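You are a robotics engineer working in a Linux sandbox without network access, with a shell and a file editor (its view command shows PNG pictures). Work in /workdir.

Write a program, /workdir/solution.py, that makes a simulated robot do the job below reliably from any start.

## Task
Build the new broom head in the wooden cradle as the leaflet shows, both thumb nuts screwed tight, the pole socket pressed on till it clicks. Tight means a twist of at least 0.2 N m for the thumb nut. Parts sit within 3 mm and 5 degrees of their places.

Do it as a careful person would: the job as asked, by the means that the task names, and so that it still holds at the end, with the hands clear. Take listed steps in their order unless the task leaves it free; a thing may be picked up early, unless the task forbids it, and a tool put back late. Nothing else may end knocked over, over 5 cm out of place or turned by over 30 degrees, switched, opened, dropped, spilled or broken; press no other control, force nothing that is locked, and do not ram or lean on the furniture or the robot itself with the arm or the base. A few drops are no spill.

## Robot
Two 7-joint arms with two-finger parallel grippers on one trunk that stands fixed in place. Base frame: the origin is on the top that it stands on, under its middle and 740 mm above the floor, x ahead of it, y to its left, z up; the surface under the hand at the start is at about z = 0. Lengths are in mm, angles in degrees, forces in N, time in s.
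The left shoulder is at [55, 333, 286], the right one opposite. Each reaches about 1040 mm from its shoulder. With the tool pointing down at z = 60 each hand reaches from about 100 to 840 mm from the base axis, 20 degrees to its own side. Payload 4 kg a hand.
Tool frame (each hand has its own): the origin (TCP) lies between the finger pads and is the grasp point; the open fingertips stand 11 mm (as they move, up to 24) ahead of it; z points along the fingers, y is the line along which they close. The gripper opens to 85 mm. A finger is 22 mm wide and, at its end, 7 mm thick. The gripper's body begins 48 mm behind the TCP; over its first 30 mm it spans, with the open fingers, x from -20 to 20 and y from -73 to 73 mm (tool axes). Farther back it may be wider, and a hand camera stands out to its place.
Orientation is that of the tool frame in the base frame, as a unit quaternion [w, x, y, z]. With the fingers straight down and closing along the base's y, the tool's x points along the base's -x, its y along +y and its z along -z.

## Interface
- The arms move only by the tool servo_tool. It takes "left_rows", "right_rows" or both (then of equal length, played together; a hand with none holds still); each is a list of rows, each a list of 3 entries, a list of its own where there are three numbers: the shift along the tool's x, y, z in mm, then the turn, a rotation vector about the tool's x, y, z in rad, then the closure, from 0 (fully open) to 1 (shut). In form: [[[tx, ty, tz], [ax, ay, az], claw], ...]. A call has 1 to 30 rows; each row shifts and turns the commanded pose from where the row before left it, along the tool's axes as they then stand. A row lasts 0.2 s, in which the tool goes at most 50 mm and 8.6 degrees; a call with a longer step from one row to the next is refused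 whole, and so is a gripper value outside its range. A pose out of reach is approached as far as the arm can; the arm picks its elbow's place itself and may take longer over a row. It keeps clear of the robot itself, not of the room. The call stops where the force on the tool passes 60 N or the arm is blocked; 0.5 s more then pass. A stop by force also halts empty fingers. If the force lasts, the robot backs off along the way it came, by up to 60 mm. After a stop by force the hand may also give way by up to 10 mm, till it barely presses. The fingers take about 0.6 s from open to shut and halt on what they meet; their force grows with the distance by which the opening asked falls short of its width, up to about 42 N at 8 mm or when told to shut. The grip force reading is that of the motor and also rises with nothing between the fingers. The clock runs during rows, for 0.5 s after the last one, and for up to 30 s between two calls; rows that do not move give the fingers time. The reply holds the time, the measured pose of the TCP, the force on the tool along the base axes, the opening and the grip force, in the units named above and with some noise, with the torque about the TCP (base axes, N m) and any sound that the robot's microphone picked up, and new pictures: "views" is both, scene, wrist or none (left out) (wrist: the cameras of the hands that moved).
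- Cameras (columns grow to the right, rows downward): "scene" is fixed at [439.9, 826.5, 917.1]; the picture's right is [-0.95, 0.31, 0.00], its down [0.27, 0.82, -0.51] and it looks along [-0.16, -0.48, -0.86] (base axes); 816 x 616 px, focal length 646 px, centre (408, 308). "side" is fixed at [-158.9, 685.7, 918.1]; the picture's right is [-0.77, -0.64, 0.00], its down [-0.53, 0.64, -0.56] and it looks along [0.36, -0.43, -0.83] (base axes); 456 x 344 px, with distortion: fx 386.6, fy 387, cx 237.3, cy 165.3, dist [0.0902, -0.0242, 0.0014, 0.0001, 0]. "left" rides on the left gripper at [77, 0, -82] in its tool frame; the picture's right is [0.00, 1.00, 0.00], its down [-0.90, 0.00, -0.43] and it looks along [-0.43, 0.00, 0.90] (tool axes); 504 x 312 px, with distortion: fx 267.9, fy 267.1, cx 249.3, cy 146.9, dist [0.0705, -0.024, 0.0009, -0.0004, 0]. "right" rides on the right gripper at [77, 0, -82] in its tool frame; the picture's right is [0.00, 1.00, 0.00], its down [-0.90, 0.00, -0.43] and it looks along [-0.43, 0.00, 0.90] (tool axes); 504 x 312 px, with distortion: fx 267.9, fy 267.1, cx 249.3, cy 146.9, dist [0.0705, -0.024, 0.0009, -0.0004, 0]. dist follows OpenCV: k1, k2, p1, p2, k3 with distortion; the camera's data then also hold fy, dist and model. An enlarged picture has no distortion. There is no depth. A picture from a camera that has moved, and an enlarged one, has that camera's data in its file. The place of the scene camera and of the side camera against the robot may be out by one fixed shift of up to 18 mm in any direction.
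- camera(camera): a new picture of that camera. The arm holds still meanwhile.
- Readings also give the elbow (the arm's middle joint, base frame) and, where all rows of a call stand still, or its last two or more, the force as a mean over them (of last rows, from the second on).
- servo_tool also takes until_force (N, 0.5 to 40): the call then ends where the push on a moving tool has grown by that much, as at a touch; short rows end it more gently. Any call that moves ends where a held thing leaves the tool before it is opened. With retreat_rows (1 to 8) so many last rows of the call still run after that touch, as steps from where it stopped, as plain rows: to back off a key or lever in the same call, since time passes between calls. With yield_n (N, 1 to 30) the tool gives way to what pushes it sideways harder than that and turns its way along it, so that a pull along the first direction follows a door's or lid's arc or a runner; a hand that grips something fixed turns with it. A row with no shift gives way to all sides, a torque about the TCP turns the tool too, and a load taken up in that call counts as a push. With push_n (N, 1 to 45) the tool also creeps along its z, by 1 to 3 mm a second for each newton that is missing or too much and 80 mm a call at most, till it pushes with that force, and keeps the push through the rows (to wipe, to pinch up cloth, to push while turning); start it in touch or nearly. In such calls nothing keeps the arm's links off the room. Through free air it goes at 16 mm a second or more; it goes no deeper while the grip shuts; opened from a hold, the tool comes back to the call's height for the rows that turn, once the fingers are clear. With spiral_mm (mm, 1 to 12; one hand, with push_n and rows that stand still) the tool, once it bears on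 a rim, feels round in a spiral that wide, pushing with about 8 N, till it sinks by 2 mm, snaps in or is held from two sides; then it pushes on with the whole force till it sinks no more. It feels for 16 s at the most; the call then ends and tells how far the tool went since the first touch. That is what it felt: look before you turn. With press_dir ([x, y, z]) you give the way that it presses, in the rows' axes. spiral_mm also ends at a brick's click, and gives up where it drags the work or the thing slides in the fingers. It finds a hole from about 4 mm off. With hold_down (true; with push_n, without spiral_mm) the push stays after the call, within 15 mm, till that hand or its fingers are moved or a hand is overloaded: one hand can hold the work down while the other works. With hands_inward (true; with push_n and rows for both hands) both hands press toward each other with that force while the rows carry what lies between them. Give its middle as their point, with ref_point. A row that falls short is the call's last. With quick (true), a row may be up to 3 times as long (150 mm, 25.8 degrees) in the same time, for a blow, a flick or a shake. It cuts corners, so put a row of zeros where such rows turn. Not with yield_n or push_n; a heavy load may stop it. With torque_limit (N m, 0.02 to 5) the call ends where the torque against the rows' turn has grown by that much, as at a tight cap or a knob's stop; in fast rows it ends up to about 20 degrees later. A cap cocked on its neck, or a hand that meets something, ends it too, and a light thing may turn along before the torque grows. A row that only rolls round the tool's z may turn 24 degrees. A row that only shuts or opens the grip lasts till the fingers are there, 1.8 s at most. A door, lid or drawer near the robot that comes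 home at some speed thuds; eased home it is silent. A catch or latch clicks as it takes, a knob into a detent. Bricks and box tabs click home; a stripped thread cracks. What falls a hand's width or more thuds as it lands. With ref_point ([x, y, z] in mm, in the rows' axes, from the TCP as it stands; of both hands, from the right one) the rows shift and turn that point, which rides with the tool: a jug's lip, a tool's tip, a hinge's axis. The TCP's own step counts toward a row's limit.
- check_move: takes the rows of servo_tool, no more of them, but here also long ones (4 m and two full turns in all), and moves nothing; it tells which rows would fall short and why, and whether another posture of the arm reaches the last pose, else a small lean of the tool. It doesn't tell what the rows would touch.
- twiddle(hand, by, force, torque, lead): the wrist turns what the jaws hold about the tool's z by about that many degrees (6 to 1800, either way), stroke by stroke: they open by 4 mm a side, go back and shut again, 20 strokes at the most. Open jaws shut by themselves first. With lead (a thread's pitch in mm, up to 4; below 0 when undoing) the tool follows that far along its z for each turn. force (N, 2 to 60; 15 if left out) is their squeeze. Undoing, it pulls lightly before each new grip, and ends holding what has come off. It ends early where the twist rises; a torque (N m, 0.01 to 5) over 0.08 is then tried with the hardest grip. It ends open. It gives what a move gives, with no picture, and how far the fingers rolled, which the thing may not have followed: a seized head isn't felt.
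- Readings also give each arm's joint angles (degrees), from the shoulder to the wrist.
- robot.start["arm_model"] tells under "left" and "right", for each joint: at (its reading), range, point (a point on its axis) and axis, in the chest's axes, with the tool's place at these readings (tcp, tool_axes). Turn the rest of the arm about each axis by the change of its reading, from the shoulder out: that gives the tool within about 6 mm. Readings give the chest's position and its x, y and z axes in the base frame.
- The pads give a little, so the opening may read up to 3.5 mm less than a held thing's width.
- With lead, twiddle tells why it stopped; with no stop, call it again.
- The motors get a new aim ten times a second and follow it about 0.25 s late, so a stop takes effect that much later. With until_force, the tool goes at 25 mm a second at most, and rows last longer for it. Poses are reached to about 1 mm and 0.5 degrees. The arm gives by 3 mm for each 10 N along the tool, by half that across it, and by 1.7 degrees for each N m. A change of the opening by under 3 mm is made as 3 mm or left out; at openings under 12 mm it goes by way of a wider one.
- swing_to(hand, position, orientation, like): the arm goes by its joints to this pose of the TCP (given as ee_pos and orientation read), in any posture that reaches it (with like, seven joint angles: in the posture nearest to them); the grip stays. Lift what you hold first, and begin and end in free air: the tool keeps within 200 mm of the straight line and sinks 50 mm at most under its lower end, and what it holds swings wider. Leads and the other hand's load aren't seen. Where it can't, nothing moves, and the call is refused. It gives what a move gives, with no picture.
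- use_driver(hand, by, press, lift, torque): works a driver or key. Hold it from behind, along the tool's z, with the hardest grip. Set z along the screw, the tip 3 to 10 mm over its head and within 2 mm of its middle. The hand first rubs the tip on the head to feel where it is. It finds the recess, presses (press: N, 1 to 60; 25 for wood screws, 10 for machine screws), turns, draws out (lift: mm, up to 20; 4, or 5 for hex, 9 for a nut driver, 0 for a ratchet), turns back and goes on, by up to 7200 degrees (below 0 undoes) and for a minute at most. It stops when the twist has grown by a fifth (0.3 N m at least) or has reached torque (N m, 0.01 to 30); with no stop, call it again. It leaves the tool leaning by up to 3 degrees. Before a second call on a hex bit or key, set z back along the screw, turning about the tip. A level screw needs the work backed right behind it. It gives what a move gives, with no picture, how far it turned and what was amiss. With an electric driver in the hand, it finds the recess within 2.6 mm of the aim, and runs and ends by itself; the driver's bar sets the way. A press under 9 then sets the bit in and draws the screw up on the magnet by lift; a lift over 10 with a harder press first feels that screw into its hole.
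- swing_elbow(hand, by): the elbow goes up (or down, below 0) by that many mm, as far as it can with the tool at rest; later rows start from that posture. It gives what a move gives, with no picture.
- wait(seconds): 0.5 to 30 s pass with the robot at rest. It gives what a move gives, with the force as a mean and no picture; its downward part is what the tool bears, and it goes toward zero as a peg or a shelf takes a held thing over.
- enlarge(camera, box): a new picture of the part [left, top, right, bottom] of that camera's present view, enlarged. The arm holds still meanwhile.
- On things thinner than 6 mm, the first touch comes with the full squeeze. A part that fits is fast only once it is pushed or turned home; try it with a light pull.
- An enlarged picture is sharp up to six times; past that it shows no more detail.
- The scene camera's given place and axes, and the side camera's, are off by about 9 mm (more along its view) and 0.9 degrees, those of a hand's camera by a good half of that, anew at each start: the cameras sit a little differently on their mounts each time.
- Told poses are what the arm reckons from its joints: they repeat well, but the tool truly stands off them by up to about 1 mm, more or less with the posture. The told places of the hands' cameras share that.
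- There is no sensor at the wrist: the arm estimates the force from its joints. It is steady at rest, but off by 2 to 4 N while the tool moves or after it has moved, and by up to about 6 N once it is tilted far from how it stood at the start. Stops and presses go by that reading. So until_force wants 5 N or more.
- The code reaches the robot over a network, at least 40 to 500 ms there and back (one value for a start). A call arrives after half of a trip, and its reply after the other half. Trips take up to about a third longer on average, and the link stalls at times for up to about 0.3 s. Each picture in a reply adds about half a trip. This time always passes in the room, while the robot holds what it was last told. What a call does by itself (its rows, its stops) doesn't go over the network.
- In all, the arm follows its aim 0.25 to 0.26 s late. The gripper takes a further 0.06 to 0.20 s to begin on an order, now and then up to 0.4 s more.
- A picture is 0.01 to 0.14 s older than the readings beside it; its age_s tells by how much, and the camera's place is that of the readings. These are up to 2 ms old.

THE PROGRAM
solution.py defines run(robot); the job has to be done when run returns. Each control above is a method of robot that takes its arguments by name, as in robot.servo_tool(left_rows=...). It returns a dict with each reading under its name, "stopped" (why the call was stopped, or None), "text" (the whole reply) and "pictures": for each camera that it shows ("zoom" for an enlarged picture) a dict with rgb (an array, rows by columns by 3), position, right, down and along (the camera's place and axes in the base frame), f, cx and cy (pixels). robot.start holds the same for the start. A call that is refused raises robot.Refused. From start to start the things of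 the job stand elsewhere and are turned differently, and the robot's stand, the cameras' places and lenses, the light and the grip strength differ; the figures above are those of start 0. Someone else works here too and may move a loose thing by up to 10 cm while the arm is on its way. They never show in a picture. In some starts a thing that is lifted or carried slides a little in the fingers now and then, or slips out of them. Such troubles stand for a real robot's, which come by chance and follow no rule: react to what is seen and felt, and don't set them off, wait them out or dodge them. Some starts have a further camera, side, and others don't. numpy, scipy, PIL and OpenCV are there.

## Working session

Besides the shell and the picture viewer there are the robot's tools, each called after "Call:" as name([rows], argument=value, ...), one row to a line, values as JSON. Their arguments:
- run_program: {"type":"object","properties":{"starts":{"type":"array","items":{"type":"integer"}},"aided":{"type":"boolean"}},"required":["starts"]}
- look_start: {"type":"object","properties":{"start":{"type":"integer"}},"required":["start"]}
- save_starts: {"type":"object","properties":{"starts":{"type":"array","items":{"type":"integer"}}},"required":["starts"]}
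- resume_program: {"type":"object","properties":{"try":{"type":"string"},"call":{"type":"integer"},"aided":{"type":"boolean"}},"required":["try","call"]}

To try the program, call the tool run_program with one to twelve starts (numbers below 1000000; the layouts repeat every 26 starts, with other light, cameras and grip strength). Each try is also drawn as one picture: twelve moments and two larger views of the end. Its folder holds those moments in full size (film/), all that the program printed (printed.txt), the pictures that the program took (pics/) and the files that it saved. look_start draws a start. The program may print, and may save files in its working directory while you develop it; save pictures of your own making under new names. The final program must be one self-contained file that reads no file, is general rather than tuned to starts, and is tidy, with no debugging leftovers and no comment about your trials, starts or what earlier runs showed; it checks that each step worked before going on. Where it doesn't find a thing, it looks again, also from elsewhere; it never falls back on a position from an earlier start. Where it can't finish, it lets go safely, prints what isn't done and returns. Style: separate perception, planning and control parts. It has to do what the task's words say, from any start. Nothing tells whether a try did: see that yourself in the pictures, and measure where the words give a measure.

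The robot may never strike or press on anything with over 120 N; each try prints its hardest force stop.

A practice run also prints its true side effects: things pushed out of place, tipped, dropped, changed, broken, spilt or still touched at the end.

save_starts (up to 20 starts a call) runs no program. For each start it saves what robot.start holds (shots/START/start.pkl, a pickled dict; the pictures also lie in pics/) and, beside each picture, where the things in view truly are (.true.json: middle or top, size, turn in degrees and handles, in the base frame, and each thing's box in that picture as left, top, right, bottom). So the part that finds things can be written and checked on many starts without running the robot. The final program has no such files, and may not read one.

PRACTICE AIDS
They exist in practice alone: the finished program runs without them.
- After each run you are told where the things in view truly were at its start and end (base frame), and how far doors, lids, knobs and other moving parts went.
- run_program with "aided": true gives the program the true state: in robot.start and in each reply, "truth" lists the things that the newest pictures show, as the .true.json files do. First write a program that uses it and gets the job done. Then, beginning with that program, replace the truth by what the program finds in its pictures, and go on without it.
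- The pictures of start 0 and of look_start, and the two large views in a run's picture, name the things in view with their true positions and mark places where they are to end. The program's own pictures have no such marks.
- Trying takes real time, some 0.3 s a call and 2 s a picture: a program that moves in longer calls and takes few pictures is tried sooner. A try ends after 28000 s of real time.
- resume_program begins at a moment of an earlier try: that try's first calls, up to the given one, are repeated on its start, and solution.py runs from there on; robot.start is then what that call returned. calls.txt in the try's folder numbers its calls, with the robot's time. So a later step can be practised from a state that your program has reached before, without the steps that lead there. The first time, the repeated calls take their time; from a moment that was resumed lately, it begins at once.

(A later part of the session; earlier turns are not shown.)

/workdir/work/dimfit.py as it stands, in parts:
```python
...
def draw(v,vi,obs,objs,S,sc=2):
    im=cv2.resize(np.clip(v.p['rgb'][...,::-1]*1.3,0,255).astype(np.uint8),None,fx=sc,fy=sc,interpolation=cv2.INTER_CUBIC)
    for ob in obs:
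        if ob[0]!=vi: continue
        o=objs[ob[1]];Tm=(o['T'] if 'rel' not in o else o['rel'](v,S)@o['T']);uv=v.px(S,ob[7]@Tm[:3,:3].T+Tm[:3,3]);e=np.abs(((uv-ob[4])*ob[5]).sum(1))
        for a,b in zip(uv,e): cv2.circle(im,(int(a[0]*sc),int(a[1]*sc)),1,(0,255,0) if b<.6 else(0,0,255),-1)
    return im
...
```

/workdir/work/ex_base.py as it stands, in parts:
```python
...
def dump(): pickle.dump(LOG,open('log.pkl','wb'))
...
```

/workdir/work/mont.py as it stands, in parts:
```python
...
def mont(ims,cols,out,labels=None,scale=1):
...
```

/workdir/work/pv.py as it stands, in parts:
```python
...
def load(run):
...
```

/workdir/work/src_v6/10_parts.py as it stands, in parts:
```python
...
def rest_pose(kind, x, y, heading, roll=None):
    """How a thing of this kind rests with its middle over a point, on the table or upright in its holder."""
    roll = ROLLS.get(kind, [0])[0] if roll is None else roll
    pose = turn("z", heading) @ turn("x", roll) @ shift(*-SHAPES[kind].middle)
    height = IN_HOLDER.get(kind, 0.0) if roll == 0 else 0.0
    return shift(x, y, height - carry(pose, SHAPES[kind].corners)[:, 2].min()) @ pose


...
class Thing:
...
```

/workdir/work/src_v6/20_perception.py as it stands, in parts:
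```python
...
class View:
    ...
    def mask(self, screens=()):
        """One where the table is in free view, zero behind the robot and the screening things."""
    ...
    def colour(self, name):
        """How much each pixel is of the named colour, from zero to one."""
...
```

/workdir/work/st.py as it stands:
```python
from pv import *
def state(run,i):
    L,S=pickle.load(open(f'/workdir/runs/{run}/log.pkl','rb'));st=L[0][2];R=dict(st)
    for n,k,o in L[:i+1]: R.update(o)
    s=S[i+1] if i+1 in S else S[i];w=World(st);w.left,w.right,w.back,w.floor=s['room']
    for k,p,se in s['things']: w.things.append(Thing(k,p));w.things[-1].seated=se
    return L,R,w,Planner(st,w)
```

View /workdir/runs/036_start286/film.png

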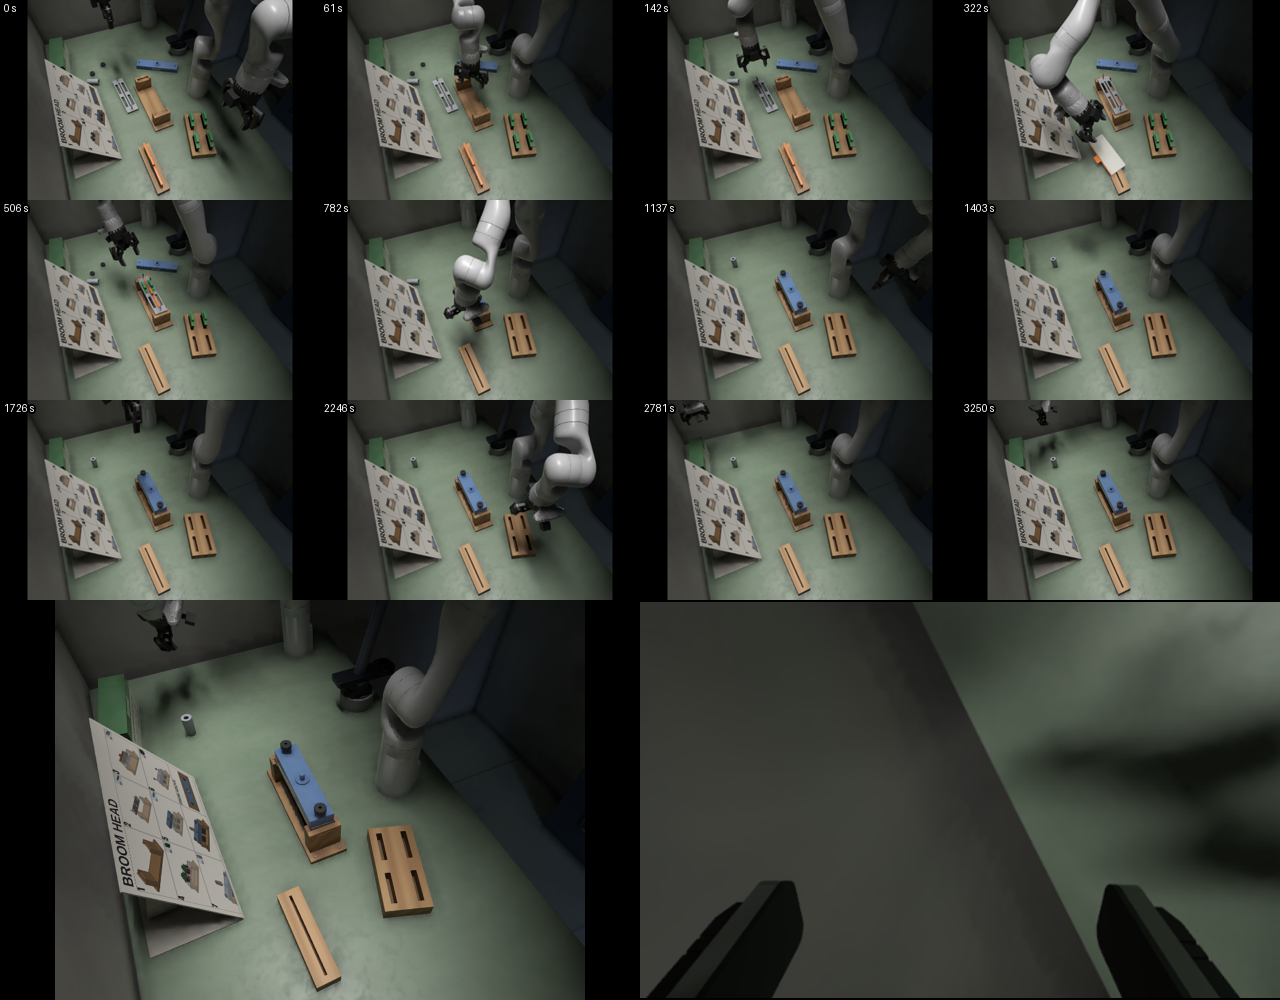

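```bash
cd /workdir; cat src/25_fallen.py; cat work/pv.py work/lc.py work/tr.py
```

```text
# ---- Seeking a part that may lie anyhow

VOXEL = 4.0
# The colours of the two-coloured parts, each between two heights on the part; the more telling one first.
PAINTS = {"block": [("green", 54, 90), ("black", 0, 54)], "strip": [("paper", 0, 66), ("orange", 66, 90)]}
ALSO_PAINTED = {"green": ("block", "carton"), "orange": ("strip", "cradle", "strip holder", "block holder"),
                "blue": ("cover",), "grey": ("frame", "nut", "socket", "block"), "paper": ("leaflet", "carton"),
                "black": ("block", "nut", "strip holder", "block holder")}


def paints(kind):
    return PAINTS.get(kind, [(LOOKS[kind][0], -np.inf, np.inf)])


def main_paint(kind):
    return next(paint for paint in paints(kind) if paint[0] == LOOKS[kind][0])


class Space:
    """A grid over part of the table, telling where there is colour that the known things do not explain."""

    def __init__(self, views, bounds, known):
        self.views, self.known = views, known
        self.origin = np.array([bounds[0], bounds[2], -1.5 * VOXEL])
        axes = [np.arange(low, high, VOXEL) for low, high in zip(self.origin, (bounds[1], bounds[3], 190))]
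        self.grid = np.stack(np.meshgrid(*axes, indexing="ij"), -1).astype(np.float32)
        self.gaps = {}
        for thing in known:
            local = carry(inverse(thing.pose), self.grid)
            near = np.maximum(thing.shape.low - local, local - thing.shape.high).max(-1) < 2 * VOXEL
            gap = self.gaps.setdefault(thing.kind, np.full(near.shape, np.inf, np.float32))
            gap[near] = np.minimum(gap[near], thing.shape.distance(local[near]))
        self.gap = np.minimum.reduce([self.grid[..., 2], *self.gaps.values()])
        bearing = [self.grid[..., 2]] + [gap for kind, gap in self.gaps.items() if kind != "leaflet"]
        self.clearance = VOXEL * distance_transform_edt(np.minimum.reduce(bearing) > VOXEL / 2)

    def evidence(self, colour):
        """How surely each cell holds something unknown of this colour; below zero inside what is known."""
        points = self.grid.reshape(-1, self.grid.shape[2], 3)
        solid = np.minimum.reduce(list(self.gaps.values())).reshape(points.shape[:2]) < VOXEL / 2
        alike = np.any([(gap < 1.5 * VOXEL) & (kind in ALSO_PAINTED[colour]) for kind, gap in self.gaps.items()], 0)
        alike = alike.reshape(solid.shape)
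        screens = [thing for thing in self.known if thing.kind in ("leaflet", "carton")]
        total, weight = 0.2, 0.7
        for view in self.views:
            pixels, depth = view.project(points), np.linalg.norm(points - view.eye, axis=-1)
            side = 1.3 * VOXEL * view.focal[0] / np.median(depth)
            cell = (np.clip(pixels, 0, view.size) // side).astype(int) @ (1, 1000)
            front, front_alike = np.full((2, cell.max() + 1), np.inf)
            np.minimum.at(front, cell[solid], depth[solid])
            np.minimum.at(front_alike, cell[alike], depth[alike])
            rows = [slice(first, first + 30000) for first in range(0, len(pixels), 30000)]
            seen, free = (np.concatenate([view.sample(image, pixels[part]) for part in rows])
                          for image in (view.colour(colour), view.mask(screens)))
            share = free * (depth < front[cell] + 1.5 * VOXEL) * (1 - seen * (front_alike < front + VOXEL)[cell])
            total, weight = total + share * seen, weight + share
        evidence = ((total / weight) ** 2).reshape(self.gap.shape).astype(np.float32)
        return np.where(self.gap < -1.5, -0.3, evidence - 0.6 * gaussian_filter(evidence, (8, 8, 0)))

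    def look_up(self, volume, points):
        index = np.clip(((points - self.origin) / VOXEL).round().astype(int), 0, np.subtract(volume.shape, 1))
        return volume[index[..., 0], index[..., 1], index[..., 2]]


class Seeker:
    """Rates and improves poses of a part by how well it covers its colours and rests on something."""

    def __init__(self, space, kind):
        self.space, self.shape = space, SHAPES[kind]
        self.random = np.random.default_rng(len(space.views))
        points = self.shape.points - 1.5 * unit(self.shape.first_normals + self.shape.second_normals)
        points = self.random.permutation(points)[:90]
        self.evidence = [space.evidence(colour) for colour, _, _ in paints(kind)]
        self.members = [(low < points[:, 2]) & (points[:, 2] < high) for _, low, high in paints(kind)]
        self.volumes = self.evidence
        self.points = points - self.shape.middle

    def rate(self, spins, middles):
        placed = np.einsum("nij,kj->nki", spins, self.points) + middles[:, None]
        shares = [self.space.look_up(volume, placed[:, chosen]).mean(1)
                  for volume, chosen in zip(self.volumes, self.members)]
        return np.mean(shares, 0) - 0.02 * self.space.look_up(self.space.clearance, placed).min(1)

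    def climb(self):
        """The poses that a random search ends at, from many starts; the best first."""
        random, radius = self.random, np.linalg.norm(self.points, axis=1).max()
        liking = np.maximum(gaussian_filter(self.evidence[0], 1), 0).ravel().astype(float) ** 6 + 1e-30
        spins = Rotation.random(20000, random_state=random).as_matrix()
        anchors = self.space.grid.reshape(-1, 3)[random.choice(len(liking), len(spins), p=liking / liking.sum())]
        middles = anchors - np.einsum("nij,nj->ni", spins, random.choice(self.points[self.members[0]], len(spins)))
        for blur, count, step in ((2.0, 600, 10), (1.2, 300, 5), (0.6, 200, 2.5)):
            self.volumes = [gaussian_filter(volume, blur) for volume in self.evidence]
            kept = spread_out(middles, self.rate(spins, middles), radius, count // 4)[:count]
            spins, middles = wander(self.rate, spins[kept], middles[kept], step, radius, random)
        return [pose_of(*pair) @ shift(*-self.shape.middle) for pair in zip(spins, middles)]


class Tracer:
    """Rates and improves poses of a part by how much of the border of its colours its outline follows."""

    def __init__(self, views, kind):
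        self.views, self.kind, self.shape = views, kind, SHAPES[kind]
        self.random = np.random.default_rng(len(views))
        chosen = self.random.permutation(len(self.shape.points))[:160]
        heights = self.shape.points[chosen, 2]
        self.points, self.tangents = self.shape.points[chosen] - self.shape.middle, self.shape.tangents[chosen]
        self.normals = self.shape.first_normals[chosen], self.shape.second_normals[chosen]
        self.members = np.array([(low <= heights) & (heights < high) for _, low, high in paints(kind)]).T
        self.blur, self.images = 0.0, []

    def rate(self, spins, middles):
        scores = np.zeros(len(spins))
        for view, image in zip(self.views, self.images):
            rays = self.points - np.einsum("ni,nij->nj", view.eye - middles, spins)[:, None]
            first, second = (np.einsum("nkj,kj->nk", rays, normals) for normals in self.normals)
            pose, point = np.nonzero(first * second < 0)
            outward = np.cross(self.tangents[point], unit(rays[pose, point]))
            outward *= np.sign((outward * sum(self.normals)[point]).sum(1))[:, None]
            pairs = self.points[point, None] + unit(outward)[:, None] * [[-self.blur], [self.blur]]
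            seen = view.sample(image, view.project(pairs @ spins[pose].transpose(0, 2, 1) + middles[pose, None]))
            contrast = ((seen[:, 0, 1:] - seen[:, 1, 1:]) * self.members[point]).sum(1) * seen[..., 0].min(1)
            scores += np.bincount(pose, contrast * np.linalg.norm(outward, axis=1), len(spins))
        return scores

    def climb(self, guesses):
        """The guesses that a random search ends at, from the given ones and from turns of them; the best first."""
        radius = np.linalg.norm(self.points, axis=1).max()
        middles = np.resize([guess.middle for guess in guesses], (200, 3))
        spins = Rotation.random(len(middles), random_state=self.random).as_matrix()
        spins[:2 * len(guesses)] = 2 * [guess.pose[:3, :3] for guess in guesses]
        for share, count in ((1, 200), (0.5, 80), (0.2, 40)):
            self.blur, self.images = share * (2 + radius / 12), []
            for view in self.views:
                colours = np.dstack([view.colour(colour) for colour, _, _ in paints(self.kind)])
                pixels = 0.8 * self.blur * view.focal[0] / np.linalg.norm(view.eye - middles[0])
                self.images.append(np.dstack([view.mask(), cv2.GaussianBlur(colours, (0, 0), pixels)]))
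            spins, middles = wander(self.rate, spins[:count], middles[:count], 1.5 * self.blur, radius, self.random)
        ends = [Thing(self.kind, pose_of(*pair) @ shift(*-self.shape.middle)) for pair in zip(spins, middles)]
        return [end for index, end in enumerate(ends) if not any(alike(end, other) for other in ends[:index])]


def wander(rate, spins, middles, step, radius, random):
    """Improves poses of a body with this radius by random steps of some mm, and returns them, the best first."""
    scores = rate(spins, middles)
    for _ in range(70):
        size = step * random.uniform(0.2, 1, (len(spins), 1))
        tried = Rotation.from_rotvec(size / radius * random.normal(size=middles.shape)).as_matrix() @ spins
        moved = middles + 0.6 * size * random.normal(size=middles.shape)
        rated = rate(tried, moved)
        better = rated > scores
        spins[better], middles[better], scores[better] = tried[better], moved[better], rated[better]
    order = np.argsort(-scores)
    return spins[order], middles[order]


def spread_out(places, scores, radius, most):
    """Indices by falling score, with no more than a number of them from any one spot."""
    kept, spots = [], {}
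    for index in np.argsort(-scores):
        spot = tuple(places[index, :2] // (2 * radius))
        spots[spot] = spots.get(spot, 0) + 1
        if spots[spot] <= most:
            kept.append(index)
    return kept


def alike(first, second):
    """Whether two poses of a part are much the same, as far as its symmetry lets one tell."""
    axes = np.abs((first.pose[:3, 0] * second.pose[:3, 0]).sum()), first.pose[:3, 2] @ second.pose[:3, 2]
    return (np.linalg.norm(first.middle - second.middle) < 7 and axes[1] > 0.975
            and (first.kind in ROUND or axes[0] > 0.975))


def loosely(kind, reach):
    """The spread for fitting a part whose points may be off by some mm in any way."""
    size = SHAPES[kind].high - SHAPES[kind].low
    return [reach] * 3 + [np.degrees(2 * reach / np.linalg.norm(size))] * 3


def colour_share(thing, views, known):
    """The share of the visible edge points of a thing that lie by its main colour, where it has that colour."""
    colour, low, high = main_paint(thing.kind)
    hits = []
    for view in views:
        edges = Edges(view, thing, known, 0)
        heights = carry(inverse(thing.pose), edges.points)[:, 2]
        pixels = edges.pixels[(low < heights) & (heights < high)]
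        if len(pixels):
            patch = np.ones((2 * int(1 + 1.5 * edges.scale) + 1,) * 2)
            hits += list(view.sample(cv2.dilate(view.colour(colour), patch), pixels))
    return sum(hits) / (len(hits) + 5)


def appraise(guess, views, known, spread, pivot=None):
    """Fits a guess within a spread, and scores it by its edges, its colour and how it rests."""
    fit(guess, views, spread, known, pivot)
    guess.score = fit(guess, views, np.minimum(spread, loosely(guess.kind, 1.5)), known, pivot, inner=True)
    guess.score = guess.score * ramp(colour_share(guess, views, known), 0.1, 0.3) - 0.04 * misfit(guess, known)
    return guess


def find_in_place(kind, views, known, poses):
    """Guesses of a part in those of the given poses that the views bear out; the best first."""
    guesses = [appraise(Thing(kind, pose), views, known, loosely(kind, 4)) for pose in poses]
    return best_first(guess for guess in guesses if guess.score > 0.4)


def find_anyhow(kind, views, bounds, known):
    """Guesses of where and how a part lies within the bounds; the best first."""
    if not views:
        return []
    seeker, guesses = Seeker(Space(views, bounds, known), kind), []
    for pose in seeker.climb():
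        guess = Thing(kind, pose)
        guess.score = seeker.rate(pose[None, :3, :3], guess.middle[None])[0]
        near = [other for other in guesses if np.linalg.norm(other.middle - guess.middle) < 40]
        if guess.score > 0.02 and len(guesses) < 24 and len(near) < 8 and not any(alike(guess, each) for each in near):
            guesses.append(guess)
    for guess in guesses:
        guess.score = np.sqrt(guess.score) * fit(guess, views, loosely(kind, 4), known)
    return best_first(guesses)


def resting_like(thing):
    """The thing in each way that it could rest on the table, where it is and in line with it."""
    length = np.cross(UPWARD, thing.pose[:3, 2]) if thing.kind in ROUND else thing.pose[:3, 0]
    heading = np.degrees(np.arctan2(length[1], length[0]))
    return [Thing(thing.kind, rest_pose(thing.kind, *thing.middle[:2], heading + extra, roll))
            for roll in ROLLS[thing.kind] if roll or thing.kind not in IN_HOLDER
            for extra in ((0, 180) if roll % 180 else (0,))]


def turned_like(thing):
    """The thing in the turns that its outline hardly tells apart: any for a nut, else upside down."""
    kind, middle = thing.kind, shift(*thing.shape.middle)
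    if kind == "nut":
        return [Thing(kind, shift(*thing.middle) @ turn("z", heading) @ turn("x", roll) @ inverse(middle))
                for roll in range(0, 181, 30) for heading in range(0, 360, 30 if roll % 180 else 360)]
    return [Thing(kind, thing.pose @ middle @ turn("x", 180) @ inverse(middle))]


def best_first(guesses):
    return sorted(guesses, key=lambda guess: -guess.score)


def pin_down(guesses, views, known):
    """The pose best borne out among some guesses of one part: as they are, traced, turned or at rest."""
    kind = guesses[0].kind
    guesses = Tracer(views, kind).climb(guesses)[:5] + guesses[:4]
    turned = [turned for guess in guesses[:1 if kind == "nut" else 3] for turned in turned_like(guess)]
    rivals = best_first(appraise(guess, views, known, loosely(kind, 4)) for guess in guesses + turned)
    rivals = best_first(appraise(guess, views, known, loosely(kind, 4)) for guess in rivals[:4])
    for rest in [rest for guess in guesses[:1] + rivals[:2] for rest in resting_like(guess)]:
        rivals.append(appraise(rest, views, known, [8, 8, 0.3, 0, 0, loosely(kind, 6)[5]]))
        rest.score += 0.03
    return max(rivals, key=lambda rival: rival.score
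               * sum(len(Edges(view, rival, known, 0).points) for view in views) ** (0 if kind in ROUND else 0.5))


def misfit(thing, known):
    """How far a thing would reach into the table or a solid part, or hang in the air, beyond what a fit may be off."""
    points = carry(thing.pose, thing.shape.points)
    gaps = [(other.kind, other.shape.distance(carry(inverse(other.pose), points)).min()) for other in known]
    gaps.append(("table", points[:, 2].min()))
    slotted = (thing.kind + " holder", SEATS[thing.kind][0], "cover" if thing.kind == "socket" else None)
    sunk = -min(gap for kind, gap in gaps if kind not in slotted)
    aloft = min(gap for kind, gap in gaps if kind != "leaflet")
    return max(0.0, sunk - 1.5, aloft - (8 if thing.kind in ROUND else 3))


import sys,pickle,glob,time,json
sys.path.insert(0,'/workdir/work')
from lib import *
import lib
from mont import mont
np.set_printoptions(precision=2,suppress=True,linewidth=170)
KIND={'slotted frame':'frame','bristle block':'block','squeegee strip':'strip','head cover':'cover','thumb nut':'nut','pole socket':'socket','bristle holder':'block holder','strip holder':'strip holder','leaflet':'leaflet','refill carton':'carton'}
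def load(run):
    L=pickle.load(open(glob.glob(f'/workdir/runs/{run}/log.pkl')[0],'rb'));L,S=L if isinstance(L,tuple) else (L,{});st=L[0][2]
    world=World(st);pl=Planner(st,world);cams={h:Camera() for h in HANDS};R=dict(st);views=[];truth={}
    for i,(n,k,o) in enumerate(L):
        R.update(o)
        for t in o.get('truth',[]): truth.setdefault((t['name'],tuple(t['centre'])),t)
        for c,p in o.get('pictures',{}).items():
            h=k['camera'] if c=='zoom' else c
            if h not in HANDS: continue
            tool=pose_of(Rotation.from_quat(np.roll(R[h+'_orientation'],-1)).as_matrix(),R[h+'_ee_pos'])
            if c!='zoom': cams[h].learn_cast(p['rgb'])
            oh=other_hand(h)
            v=View(p,cams[h],tool,R[h+'_gripper_width'],np.r_[MAST_BALLS,pl.body(h,R[h+'_joint angles'])[:15],pl.body(oh,R[oh+'_joint angles'])]*[1,1,1,.9]);v.i=i;v.hand=h;v.rgb=p['rgb'];v.zoom=c=='zoom';v.w=R[h+'_gripper_width'];v.truth=o.get('truth',[]);views.append(v)
            if S.get(i):
                v.things=[]
                for kk,pp,se in S[i]['things']: v.things.append(Thing(kk,pp));v.things[-1].seated=se
                cams[h].correction=S[max(S)]['cams'][h][0]
    return L,views,[t for t in truth.values() if t['name'] in KIND]
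def draw(v,things,sc=1,gain=1.2,gamma=1,mask=False):
    im=255*(v.rgb[...,::-1]/255.*gain).clip(0,1)**gamma
    if mask: im[...,2]=np.where(v.mask()>.5,im[...,2],im[...,2]*.5+90)
    im=cv2.resize(im.astype(np.uint8),None,fx=sc,fy=sc,interpolation=cv2.INTER_CUBIC)
    for t in things:
        e=Edges(v,t,[o for o in things if o is not t],0)
        if not len(e.points): continue
        off,w=e.nearest(np.zeros(len(e.points)),1.)
        for a,b in zip(e.pixels,w): 
            x,y=int(a[0]*sc),int(a[1]*sc);im[y:y+1+(sc>1),x:x+1+(sc>1)]=(0,255,255) if b>.4 else(0,0,255)
    return im
def yaw(T,kind=''): 
    a=T[:3,2] if kind=='socket' else T[:3,0]
    return np.degrees(np.arctan2(a[1],a[0]))
from pv import *
def case(name):
    c=pickle.load(open(name if '/' in name else f'cases/{name}.pkl','rb'))
    def un(d):
        cam=Camera();cam.correction,cam.gains=d['corr'],d['gains'];v=View(d['p'],cam,d['tool'],d['w'],d['robot']);v.rgb=d['p']['rgb'];return v
    c['near'],c['far']=[un(d) for d in c['near']],[un(d) for d in c['far']];c['known']=[Thing(*k) for k in c['known']];return c
def bounds(p,r): return (max(0,p[0]-r),min(700,p[0]+r),p[1]-r,p[1]+r)
def tilt(t): return np.degrees(np.arccos(np.clip(t.pose[2,2],-1,1)))
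def true_thing(c):
    x=c['truth'];k=c['kind']
    return best_first(appraise(Thing(k,shift(*x['centre'])@turn('z',x['yaw'])@turn('x',s*x['tilt'])@shift(*-SHAPES[k].middle)),c['near'],c['known'],loosely(k,3)) for s in (1,-1))[0]
from lc import *
for f in sorted(sum((glob.glob(f'cases/{p}*') for p in sys.argv[1:]),[])):
    c=case(f);k=c['kind'];x=c['truth'];reach=np.linalg.norm(SHAPES[k].high-SHAPES[k].low)/2+35
    if abs(c['mid'][1])>700: continue
    t0=time.time();g=find_anyhow(k,c['near'],bounds(c['mid'],reach),c['known']);t=pin_down([Thing(k,shift(*c['mid']-SHAPES[k].middle)),*g],c['near'],c['known'])
    ghost=not x or np.linalg.norm(c['mid']-x['centre'])>reach
    print(f[6:-4],c['was'][1:4],'>%.2f'%t.score,'GHOST %s'%t.middle.round() if ghost else 'e%.0f t%+.0f'%(np.linalg.norm(t.middle-x['centre']),tilt(t)-x['tilt']),'%.0fs'%(time.time()-t0),end=' | ',flush=True)
```

```bash
cd /workdir; cat src/20_perception.py
```

```text
# ======================================================================================
# Perception
# ======================================================================================

TABLE_CHROMA = np.array([-0.095, -0.17])
# Each kind of thing is sought by its colour against a background, at one height, on a grid of some width.
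LOOKS = {"leaflet": ("paper", "table", 3, 8), "carton": ("green", "table", 118, 6), "cradle": ("wood", "table", 7, 5),
         "frame": ("grey", "table", 11, 3), "strip": ("orange", "wood", 74, 3), "block": ("green", "wood", 74, 3),
         "cover": ("blue", "table", 25, 4), "nut": ("grey", "table", 13, 3), "socket": ("grey", "table", 15, 3)}


def ramp(values, zero, one):
    return np.clip((values - zero) / (one - zero), 0, 1)


class Camera:
    """What has been learnt of one hand camera: how it sits on its mount, and its colour cast."""

    def __init__(self):
        self.correction = np.eye(4)
        self.table_pixels = np.zeros((0, 2))
        self.gains = np.ones(3, np.float32)

    def learn_cast(self, rgb):
        """Takes the cast from the pale green of the table top in a picture from high up."""
        light = np.log(cv2.blur(rgb.astype(np.float32), (5, 5))[::6, ::6].reshape(-1, 3) + 3)
        chroma = light[:, [0, 2]] - light[:, [1]]
        red, blue = (chroma - TABLE_CHROMA).T
        table = (light[:, 1] > 4) & (red + blue > -0.25) & (red + blue < 0.12) & (np.abs(red - blue) < 0.33)
        self.table_pixels = np.r_[self.table_pixels, chroma[table]]
        if len(self.table_pixels):
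            red, blue = np.exp(TABLE_CHROMA - np.median(self.table_pixels, axis=0))
            self.gains = np.array([red, 1, blue], np.float32)


class View:
    """A picture of a hand camera. The fingers and the given balls of the robot are masked out."""

    def __init__(self, picture, camera, tool, width, robot=()):
        self.camera = camera
        axes = Rotation.from_matrix(np.c_[picture["right"], picture["down"], picture["along"]])
        self.told = pose_of(axes.as_matrix(), picture["position"])
        self.tool = tool
        self.focal = np.array([picture["f"], picture.get("fy", picture["f"])])
        self.centre = np.array([picture["cx"], picture["cy"]])
        self.lens = picture.get("dist", np.zeros(5))
        raw = picture["rgb"].astype(np.float32)
        self.image = cv2.GaussianBlur(raw, (0, 0), 0.7)
        self.grain = float(np.abs(raw - self.image).mean(-1)[::2, ::2].mean())
        self.size = np.array(raw.shape[1::-1])
        self.fingers = [carry(tool, solid.corners) for solid in finger_solids(width)]
        self.robot = robot
        self._colours = self._coloured_for = self._mask = self._masked_for = None

    @property
    def pose(self):
        return self.told @ self.camera.correction

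    @property
    def eye(self):
        return self.pose[:3, 3]

    def project(self, points):
        local = carry(inverse(self.pose), points)
        flat = np.clip(local[..., :2] / np.maximum(local[..., 2:], 5), -3, 3)
        x, y = flat[..., 0], flat[..., 1]
        k1, k2, p1, p2, _ = self.lens
        square = np.minimum(x * x + y * y, 1.6)
        scale = 1 + k1 * square + k2 * square ** 2
        bent = np.stack([x * scale + 2 * p1 * x * y + p2 * (square + 2 * x * x),
                         y * scale + 2 * p2 * x * y + p1 * (square + 2 * y * y)], -1)
        return np.where(local[..., 2:] > 5, bent * self.focal + self.centre, -9999.0)

    def sample(self, image, pixels, method=cv2.INTER_LINEAR):
        grid = (pixels - 0.5).astype(np.float32).reshape(len(pixels), -1, 2)
        return cv2.remap(image, grid, None, method).reshape(pixels.shape[:-1] + image.shape[2:])

    def _blank(self, mask, bodies):
        for body in bodies:
            pixels = self.project(body)
            pixels = pixels[pixels[:, 0] > -9999]
            if len(pixels) > 2:
                cv2.fillConvexPoly(mask, cv2.convexHull(pixels.round().astype(np.int32)), 0)
        return mask

    def mask(self, screens=()):
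        """One where the table is in free view, zero behind the robot and the screening things."""
        if self._masked_for is not self.camera.correction:
            self._masked_for = self.camera.correction
            around = unit(list(itertools.product((-1, 0, 1), repeat=3)))
            self._mask = self._blank(np.pad(np.ones(self.size[::-1] - 10, np.float32), 5),
                                     self.fingers + [ball[:3] + ball[3] * around for ball in self.robot])
        return self._blank(self._mask.copy(), [thing.corners for thing in screens])

    def colour(self, name):
        """How much each pixel is of the named colour, from zero to one."""
        if self._coloured_for is not self.camera.gains:
            self._coloured_for = self.camera.gains
            light = np.log(cv2.GaussianBlur(self.image, (0, 0), 0.7) * self.camera.gains + 4)
            red, blue = light[..., 0] - light[..., 1], light[..., 2] - light[..., 1]
            bright = light[..., 1] - np.percentile(light[::4, ::4, 1], 80)
            greenish = (red * TABLE_CHROMA[0] + blue * TABLE_CHROMA[1]) / (TABLE_CHROMA @ TABLE_CHROMA)
            warm = 0.87 * red - 0.49 * blue
            shares = {
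                "table": ramp(greenish, 0.2, 0.45) * ramp(greenish, 1.9, 1.5) * ramp(np.abs(warm), 0.05, 0.025),
                "bare table": ramp(greenish, 0.55, 0.75) * ramp(greenish, 1.9, 1.5) * ramp(np.abs(warm), 0.07, 0.04),
                "grey": ramp(greenish, 0.6, 0.25) * ramp(np.abs(warm), 0.09, 0.05),
                "paper": ramp(np.hypot(red - 0.03, blue + 0.07), 0.06, 0.035) * ramp(bright, -1.0, -0.6),
                "blue": ramp(-warm, 0.0, 0.05) * ramp(greenish, 0.5, 0.2) * ramp(bright, -1.7, -1.2),
                "black": ramp(bright, -0.9, -1.3) * ramp(greenish, 0.7, 0.4) * ramp(np.abs(warm), 0.2, 0.12),
                "wood": ramp(warm, 0.11, 0.18) * ramp(warm, 0.58, 0.42),
                "orange": ramp(warm, 0.42, 0.58),
                "green": ramp(-red, 0.18, 0.28) * ramp(-blue, 0.05, 0.15)}
            self._colours = {colour: share.astype(np.float16) for colour, share in shares.items()}
        return self._colours[name].astype(np.float32)

    def box_round(self, points, margin):
        """The box to enlarge so that it holds the points and a margin in mm."""
        pixels = np.clip(self.project(points), 0, self.size)
        pad = margin * self.focal[0] / np.linalg.norm(points - self.eye, axis=1).min()
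        size = self.size * np.clip(((np.ptp(pixels, axis=0) + 2 * pad) / self.size).max(), 1 / 5, 1)
        corner = np.clip((pixels.min(0) + pixels.max(0) - size) / 2, 0, self.size - size)
        return [int(value) for value in (*corner, *(corner + size))]


# ---- Seeking things by colour and outline

def colour_maps(views, colours, height, xs, ys, screens=()):
    """The share of each colour at each point of a level grid, over all the views."""
    grid = np.stack([*np.meshgrid(xs, ys), np.full((len(ys), len(xs)), float(height))], -1)
    totals, weight = np.zeros((len(colours), len(ys), len(xs))), 0.01
    for view in views:
        pixels = view.project(grid)
        share = view.sample(view.mask(screens), pixels) * 500 ** 2 / ((grid - view.eye) ** 2).sum(-1)
        totals += [share * view.sample(view.colour(colour), pixels) for colour in colours]
        weight = weight + share
    return (totals / weight).astype(np.float32)


def propose(kind, views, bounds, screens, count):
    """Likely resting poses of a kind of thing within bounds (x0, x1, y0, y1), with their colour scores."""
    colour, background, height, cell = LOOKS[kind]
    shape, rest = SHAPES[kind], rest_pose(kind, 0, 0, 0)
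    extent = np.linalg.norm(np.ptp(carry(rest, shape.corners)[:, :2], axis=0)) / 2
    half = int(extent / cell) + 4
    xs, ys = (np.arange(low - half * cell, high + (half + 1) * cell, cell) for low, high in (bounds[:2], bounds[2:]))
    own, behind = colour_maps(views, (colour, background), height, xs, ys, screens)
    offsets = np.arange(-half, half + 1) * cell
    grid = np.stack([*np.meshgrid(offsets, offsets), np.full((len(offsets),) * 2, float(height))], -1)
    inside = shape.distance(carry(inverse(rest), grid)) < 0
    around = (cv2.distanceTransform((~inside).astype(np.uint8), cv2.DIST_L2, 3) <= 3) & ~inside
    pattern = (inside / inside.sum() - around / around.sum()).astype(np.float32)
    headings = [0.0] if kind == "nut" else np.arange(0, 180, np.clip(np.degrees(1.5 * cell / extent), 3, 10))
    scores = []
    for heading in headings:
        turned = cv2.warpAffine(pattern, cv2.getRotationMatrix2D((half, half), -heading, 1), pattern.shape)
        scores.append(np.sqrt(np.maximum(cv2.matchTemplate(own, turned, cv2.TM_CCORR), 0)
                              * np.maximum(cv2.matchTemplate(behind, -turned, cv2.TM_CCORR), 0.1)))
    scores = np.array(scores)
    best, found = scores.max(0), []
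    for _ in range(count):
        row, column = np.unravel_index(best.argmax(), best.shape)
        heading = headings[scores[:, row, column].argmax()]
        found.append((float(best[row, column]), rest_pose(kind, xs[column + half], ys[row + half], heading)))
        cv2.circle(best, (int(column), int(row)), int(np.clip(extent, 20, 38) / cell), -1, -1)
    return found


def table_extent(views):
    """How far to the back, left and right the table top has been seen."""
    xs, ys = np.arange(100, 900, 5.0), np.arange(-1100, 1100, 5.0)
    table = (colour_maps(views, ["bare table"], 0, xs, ys)[0] > 0.7).astype(np.uint8)
    table = cv2.morphologyEx(table, cv2.MORPH_OPEN, np.ones((7, 7), np.uint8))
    rows, columns = np.flatnonzero(table.sum(1) > 20), np.flatnonzero(table.sum(0) > 12)
    return (xs[columns[-1]], ys[rows[-1]], ys[rows[0]]) if len(rows) and len(columns) else (0, 0, 0)


# ---- Fitting models to edges

class Edges:
    """The visible edge points of a thing in one view, each with the picture's contrast across it."""

    STEP = 0.5

    def __init__(self, view, thing, others, reach):
        shape, eye = thing.shape, carry(inverse(thing.pose), view.eye)
        points = carry(thing.pose, shape.points)
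        pixels = view.project(points)
        seen, outline = shape.facing(eye)
        own = np.flatnonzero(seen)
        own = own[~shape.hides(shape.points[own], eye)]
        chosen = own[(view.sample(view.mask(), pixels) > 0.99)[own]]
        for body in others:
            back = inverse(body.pose)
            chosen = chosen[~body.shape.hides(carry(back, points[chosen]), carry(back, view.eye))]
        self.share_in_view = len(chosen) / max(len(own), 1)
        chosen = chosen[np.unique(pixels[chosen] // 2 @ (1, 1000), return_index=True)[1]]
        self.points, self.outline, pixels = points[chosen], outline[chosen], pixels[chosen]
        tangents = unit(view.project(self.points + 0.1 * shape.tangents[chosen] @ thing.pose[:3, :3].T) - pixels)
        normals = tangents[:, ::-1] * (-1, 1)
        self.pixels, self.normals = pixels, normals
        self.slopes = np.stack([((view.project(self.points + 0.1 * axis) - pixels) * normals).sum(1) / 0.1
                                for axis in np.eye(3)], 1)
        self.scale = view.focal[0] / np.linalg.norm(thing.middle - view.eye)
        count = int((reach * self.scale + 4) / self.STEP)
        self.offsets = np.arange(-count, count + 1) * self.STEP
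        self.slope = self.contrast = np.zeros((0, len(self.offsets)))
        if len(pixels):
            across = np.arange(-count - 2, count + 3) * self.STEP
            spots = (pixels[:, None, None] + across[:, None, None] * normals[:, None, None]
                     + np.array([-1.2, 0, 1.2])[:, None] * tangents[:, None, None])
            colours = view.sample(view.image, spots, cv2.INTER_CUBIC).mean(2)
            self.slope = np.linalg.norm(colours[:, 4:] - colours[:, :-4], axis=-1)
            ratio = self.slope / (1.5 + view.grain + 0.06 * colours[:, 2:-2].mean(-1))
            self.contrast = ratio ** 2 / (1 + ratio ** 2)
        left, right = np.roll(self.slope, 1, 1), np.roll(self.slope, -1, 1)
        self.peaks = self.contrast * ((self.slope > left) & (self.slope >= right))
        self.peaks[:, [0, -1]] = 0
        self.places = self.offsets + self.STEP / 2 * (left - right) / np.minimum(left + right - 2 * self.slope, -1e-6)

    def jacobian(self, pivot):
        """How far each point moves across its edge, in pixels, for small motions in the pivot's axes."""
        return np.c_[self.slopes @ pivot[:3, :3], np.cross(self.points - pivot[:3, 3], self.slopes) @ pivot[:3, :3]]

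    def agreement(self, motions, jacobian, blur):
        """The summed contrast under the points after each of the motions."""
        spread = np.exp(-0.5 * ((self.offsets[:, None] - self.offsets) / blur) ** 2)
        soft = np.minimum(self.peaks @ spread, 1) * np.where(self.outline, 1, 0.6)[:, None]
        sums = []
        for first in range(0, len(motions), 200):
            index = ((motions[first:first + 200] @ jacobian.T - self.offsets[0]) / self.STEP).round().astype(int)
            sums.append(soft[np.arange(len(soft)), np.clip(index, 0, len(self.offsets) - 1)].sum(1))
        return np.concatenate(sums)

    def nearest(self, expected, window):
        """The offset and the weight of the picture's edge that is nearest to each expected offset."""
        merit = self.peaks * np.exp(-0.5 * ((self.offsets - expected[:, None]) / window) ** 2)
        rows, best = np.arange(len(merit)), merit.argmax(1)
        return np.where(merit[rows, best] > 0, self.places[rows, best], 0), merit[rows, best]


def in_sight(thing, eye, others, balls):
    """The share of the upper half of a thing that neither other things nor the balls hide from an eye."""
    points = carry(thing.pose, thing.shape.points)
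    points = points[points[:, 2] >= np.median(points[:, 2])][::3]
    rays, to_balls = unit(eye - points), balls[:, :3] - points[:, None]
    along = np.clip(np.einsum("pbk,pk->pb", to_balls, rays), 0, np.linalg.norm(eye - thing.middle))
    free = (np.linalg.norm(to_balls - along[..., None] * rays[:, None], axis=-1) > balls[:, 3]).all(1)
    for body in others:
        back = inverse(body.pose)
        free &= ~body.shape.hides(carry(back, points), carry(back, eye))
    return free.mean()


def sweep(edge_sets, pivot, spread):
    """The motion, on a grid within the six spreads, that lays the edges best on those of the pictures."""
    jacobians = [edges.jacobian(pivot) for edges in edge_sets]
    effect = spread * np.sqrt((np.concatenate(jacobians) ** 2).mean(0))
    cell = 0.7
    while np.prod(2 * np.round(effect / cell) + 1) > 6000:
        cell *= 1.1
    steps = np.array(list(itertools.product(*(np.arange(-n, n + 1) / max(n, 1) for n in np.round(effect / cell)))))
    score = sum(edges.agreement(steps * spread, jacobian, max(0.8, 0.7 * cell))
                for edges, jacobian in zip(edge_sets, jacobians))
    return steps[(score * (1 - 0.02 * (steps ** 2).sum(1))).argmax()] * spread


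def settle(edge_sets, jacobians, expected, spread, so_far):
    """Robust least squares for a motion, with the whole motion so far held within the spread."""
    jacobian, expected = np.concatenate(jacobians), list(expected)
    prior = 1 / np.maximum(spread, 1e-6) ** 2
    for window in (1.6, 1.3, 1.0, 0.8, 0.8):
        found = [edges.nearest(each, window) for edges, each in zip(edge_sets, expected)]
        offsets, weights = (np.concatenate(column) for column in zip(*found))
        weighted = jacobian.T * weights
        step = np.linalg.solve(weighted @ jacobian + np.diag(prior), weighted @ offsets - prior * so_far)
        expected = [each @ step for each in jacobians]
    return step


def fit(thing, views, spread, others=(), pivot=None, inner=False):
    """Moves a thing onto its edges in the views and returns the share of its outline that is borne out.

    The spread gives three shifts in mm and three turns in degrees, in the pivot's axes or else the base's.
    With inner, the share is that of all its visible edges, and it counts for less where few of them are in view.
    """
    pivot = shift(*thing.middle) if pivot is None else pivot
    spread = np.r_[spread[:3], np.radians(spread[3:])]
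    radius = np.linalg.norm(thing.shape.high - thing.shape.low) / 2
    total = np.zeros(6)
    for narrowing in (1, 0.3, 0):
        reach = narrowing * (1.3 * spread[:3].max() + radius * spread[3:].max())
        edge_sets = [Edges(view, thing, others, reach) for view in views]
        edge_sets = [edges for edges in edge_sets if len(edges.points) > 5]
        if not edge_sets:
            return 0.0
        jacobians = [edges.jacobian(pivot) for edges in edge_sets]
        step = sweep(edge_sets, pivot, spread * narrowing) if narrowing else np.zeros(6)
        step = settle(edge_sets, jacobians, [each @ step for each in jacobians], spread, total)
        thing.pose = pivot @ motion(step) @ inverse(pivot) @ thing.pose
        pivot, total = pivot @ shift(*step[:3]), total + step
    weights = [edges.nearest(jacobian @ step, max(1.0, 0.5 * edges.scale))[1][edges.outline | inner]
               for edges, jacobian in zip(edge_sets, jacobians)]
    in_view = sum(edges.share_in_view for edges in edge_sets) / min(len(views), 3)
    share = float(np.concatenate(weights).sum() / (sum(map(len, weights)) + 5))
    return share * min(in_view / 0.35, 1) if inner else share


def refine(thing, views, spread, others=(), pivot=None):
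    """A copy of a thing, fitted close to where it was thought to be, or farther off where that is clearly better."""
    near, far = Thing(thing.kind, thing.pose), Thing(thing.kind, thing.pose)
    near.score = fit(near, views, np.minimum(spread, 1.5), others, pivot)
    far.score = fit(far, views, spread, others, pivot)
    return far if far.score > near.score + 0.04 else near


def seems_slid(thing, view, others):
    """Whether the edges of a long thing are borne out better some way along its length."""
    def score(along):
        slid = Thing(thing.kind, thing.pose @ shift(along))
        return fit(slid, [view], [6, 1, 0, 0, 0, 0.5], others, thing.pose, inner=True)

    return max(score(side * along) for side in SIDES for along in range(24, 100, 12)) > score(0) + 0.05


def calibrate(views, target, others):
    """Corrects a camera's mount, and the pose of a fixed target, from views of it at several turns of the hand.

    Returns the share of the target's outline that the views then bear out.
    """
    camera = views[0].camera
    spread = np.array([6, 6, 6, 0.015, 0.015, 0.015, 50, 50, 0.02, 1e-5, 1e-5, 0.2])
    for reach in (12.0, 6.0, 3.0, 0.0, 0.0):
        pivot = shift(*target.middle)
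        edge_sets, jacobians, expected = [], [], []
        for view in views:
            alone = Thing(target.kind, target.pose)
            if reach:
                fit(alone, [view], reach * np.array([1, 1, 0.7, 0.04, 0.04, 0.2]), others,
                    pose_of(view.pose[:3, :3], target.middle))
            edges = Edges(view, target, others, 2 * reach)
            edge_sets.append(edges)
            jacobians.append(np.c_[-edges.jacobian(view.pose), edges.jacobian(pivot)])
            moved = view.project(carry(alone.pose @ inverse(target.pose), edges.points))
            expected.append(((moved - edges.pixels) * edges.normals).sum(1))
        step = settle(edge_sets, jacobians, expected, spread, np.r_[step_of(camera.correction), np.zeros(6)])
        camera.correction = camera.correction @ motion(step[:6])
        target.pose = pivot @ motion(step[6:]) @ inverse(pivot) @ target.pose
    return fit(target, views, np.zeros(6), others)


# ---- Telling what stands where

LEAST_SCORE = {"leaflet": 0.10, "carton": 0.10, "cradle": 0.12, "frame": 0.12, "strip": 0.09, "block": 0.09,
               "cover": 0.12, "nut": 0.12, "socket": 0.14}
ON_TABLE = {"leaflet": [45, 45, 0, 0, 0, 3], "carton": [25, 25, 0, 0, 0, 4], "nut": [6, 6, 0, 0, 0, 0],
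            "socket": [6, 6, 0, 0, 0, 8], "block": [6, 6, 0, 0, 0, 6]}


def overlap(first, second):
    return (np.linalg.norm(first.middle - second.middle) < 20
            or second.shape.distance(carry(inverse(second.pose), first.middle)) < 3)


def identify(kind, views, bounds, known, count=1):
    """Up to count things of a kind within the bounds, the surest first; none lies in a known thing."""
    screens = [thing for thing in known if kind in ("nut", "socket") or thing.kind in ("leaflet", "carton")]
    rated = []
    for colour_score, pose in propose(kind, views, bounds, screens, count + 4):
        thing = Thing(kind, pose)
        if colour_score > 0.1:
            thing.score = colour_score * fit(thing, views, ON_TABLE.get(kind, [8, 8, 0, 0, 0, 3]), known)
            rated.append(thing)
    found = []
    for thing in sorted(rated, key=lambda thing: -thing.score):
        if thing.score > LEAST_SCORE[kind] and not any(overlap(thing, other) for other in [*known, *found]):
            found.append(thing)
    return found[:count]


def holder_of(kind, parts, views):
    """The holder in which these parts stand."""
    x, y, _ = np.mean([part.middle for part in parts], 0)
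    holder = Thing(kind, pose_of(parts[0].pose[:3, :3], (x, y, 0)))
    full = kind == "strip holder" or len(parts) == 4
    fit(holder, views, [6, 6, 0, 0, 0, 2] if full else [52, 30, 0, 0, 0, 2], parts, holder.pose)
    return holder
```

```bash
cd /workdir/work; cat > q1.py <<'E'
from st import *
L,views,_=load('036_start286')
vs=[v for v in views if 490<=v.i<=540]
print([(v.i,v.hand[0],v.zoom) for v in vs])
first=[v for v in vs if not v.zoom][:3]
known=first[0].things
pickle.dump(([ (dict(p={'rgb':v.rgb}),) for v in []]),open('/tmp/x','wb'))
for v in vs: v._colours=v._coloured_for=None
pickle.dump(vs,open('/tmp/v286.pkl','wb'))
T=Thing('socket',rest_pose('socket',492,-70,0,180))
ims=[]
for v in first:
    ims+= [draw(v,[T]),cv2.cvtColor((v.colour('grey')*255).astype(np.uint8),cv2.COLOR_GRAY2BGR),cv2.cvtColor((v.mask([t for t in known if t.kind in('leaflet','carton')])*255).astype(np.uint8),cv2.COLOR_GRAY2BGR)]
mont(ims,3,'m.png',['']*len(ims),0.9)
for t in known: print(t.kind,t.middle)
E
python3 q1.py
```

```text
[(491, 'r', False), (494, 'r', False), (496, 'r', False), (497, 'r', True), (500, 'r', False), (501, 'r', True), (503, 'r', False), (504, 'r', True), (507, 'r', False), (508, 'r', True), (511, 'l', False), (513, 'l', False), (515, 'l', False), (517, 'l', False), (519, 'l', False), (521, 'l', False), (524, 'r', False), (526, 'r', False), (528, 'r', False), (531, 'r', False), (534, 'r', False), (537, 'r', False), (540, 'r', False)]
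cradle [299.86 310.15  40.79]
leaflet [620.58 310.14 132.5 ]
carton [ 658.51 -131.97   60.  ]
strip holder [418.98 609.36  15.  ]
block holder [180.05 555.52  18.  ]
frame [299.08 308.9   98.44]
strip [299.85 313.9   63.29]
block [316.05 266.56  63.24]
block [284.12 267.74  63.24]
block [315.97 358.98  63.24]
block [281.46 360.59  63.24]
cover [300.56 312.58 108.64]
nut [299.42 212.28 126.57]
nut [299.98 411.91 126.63]
```

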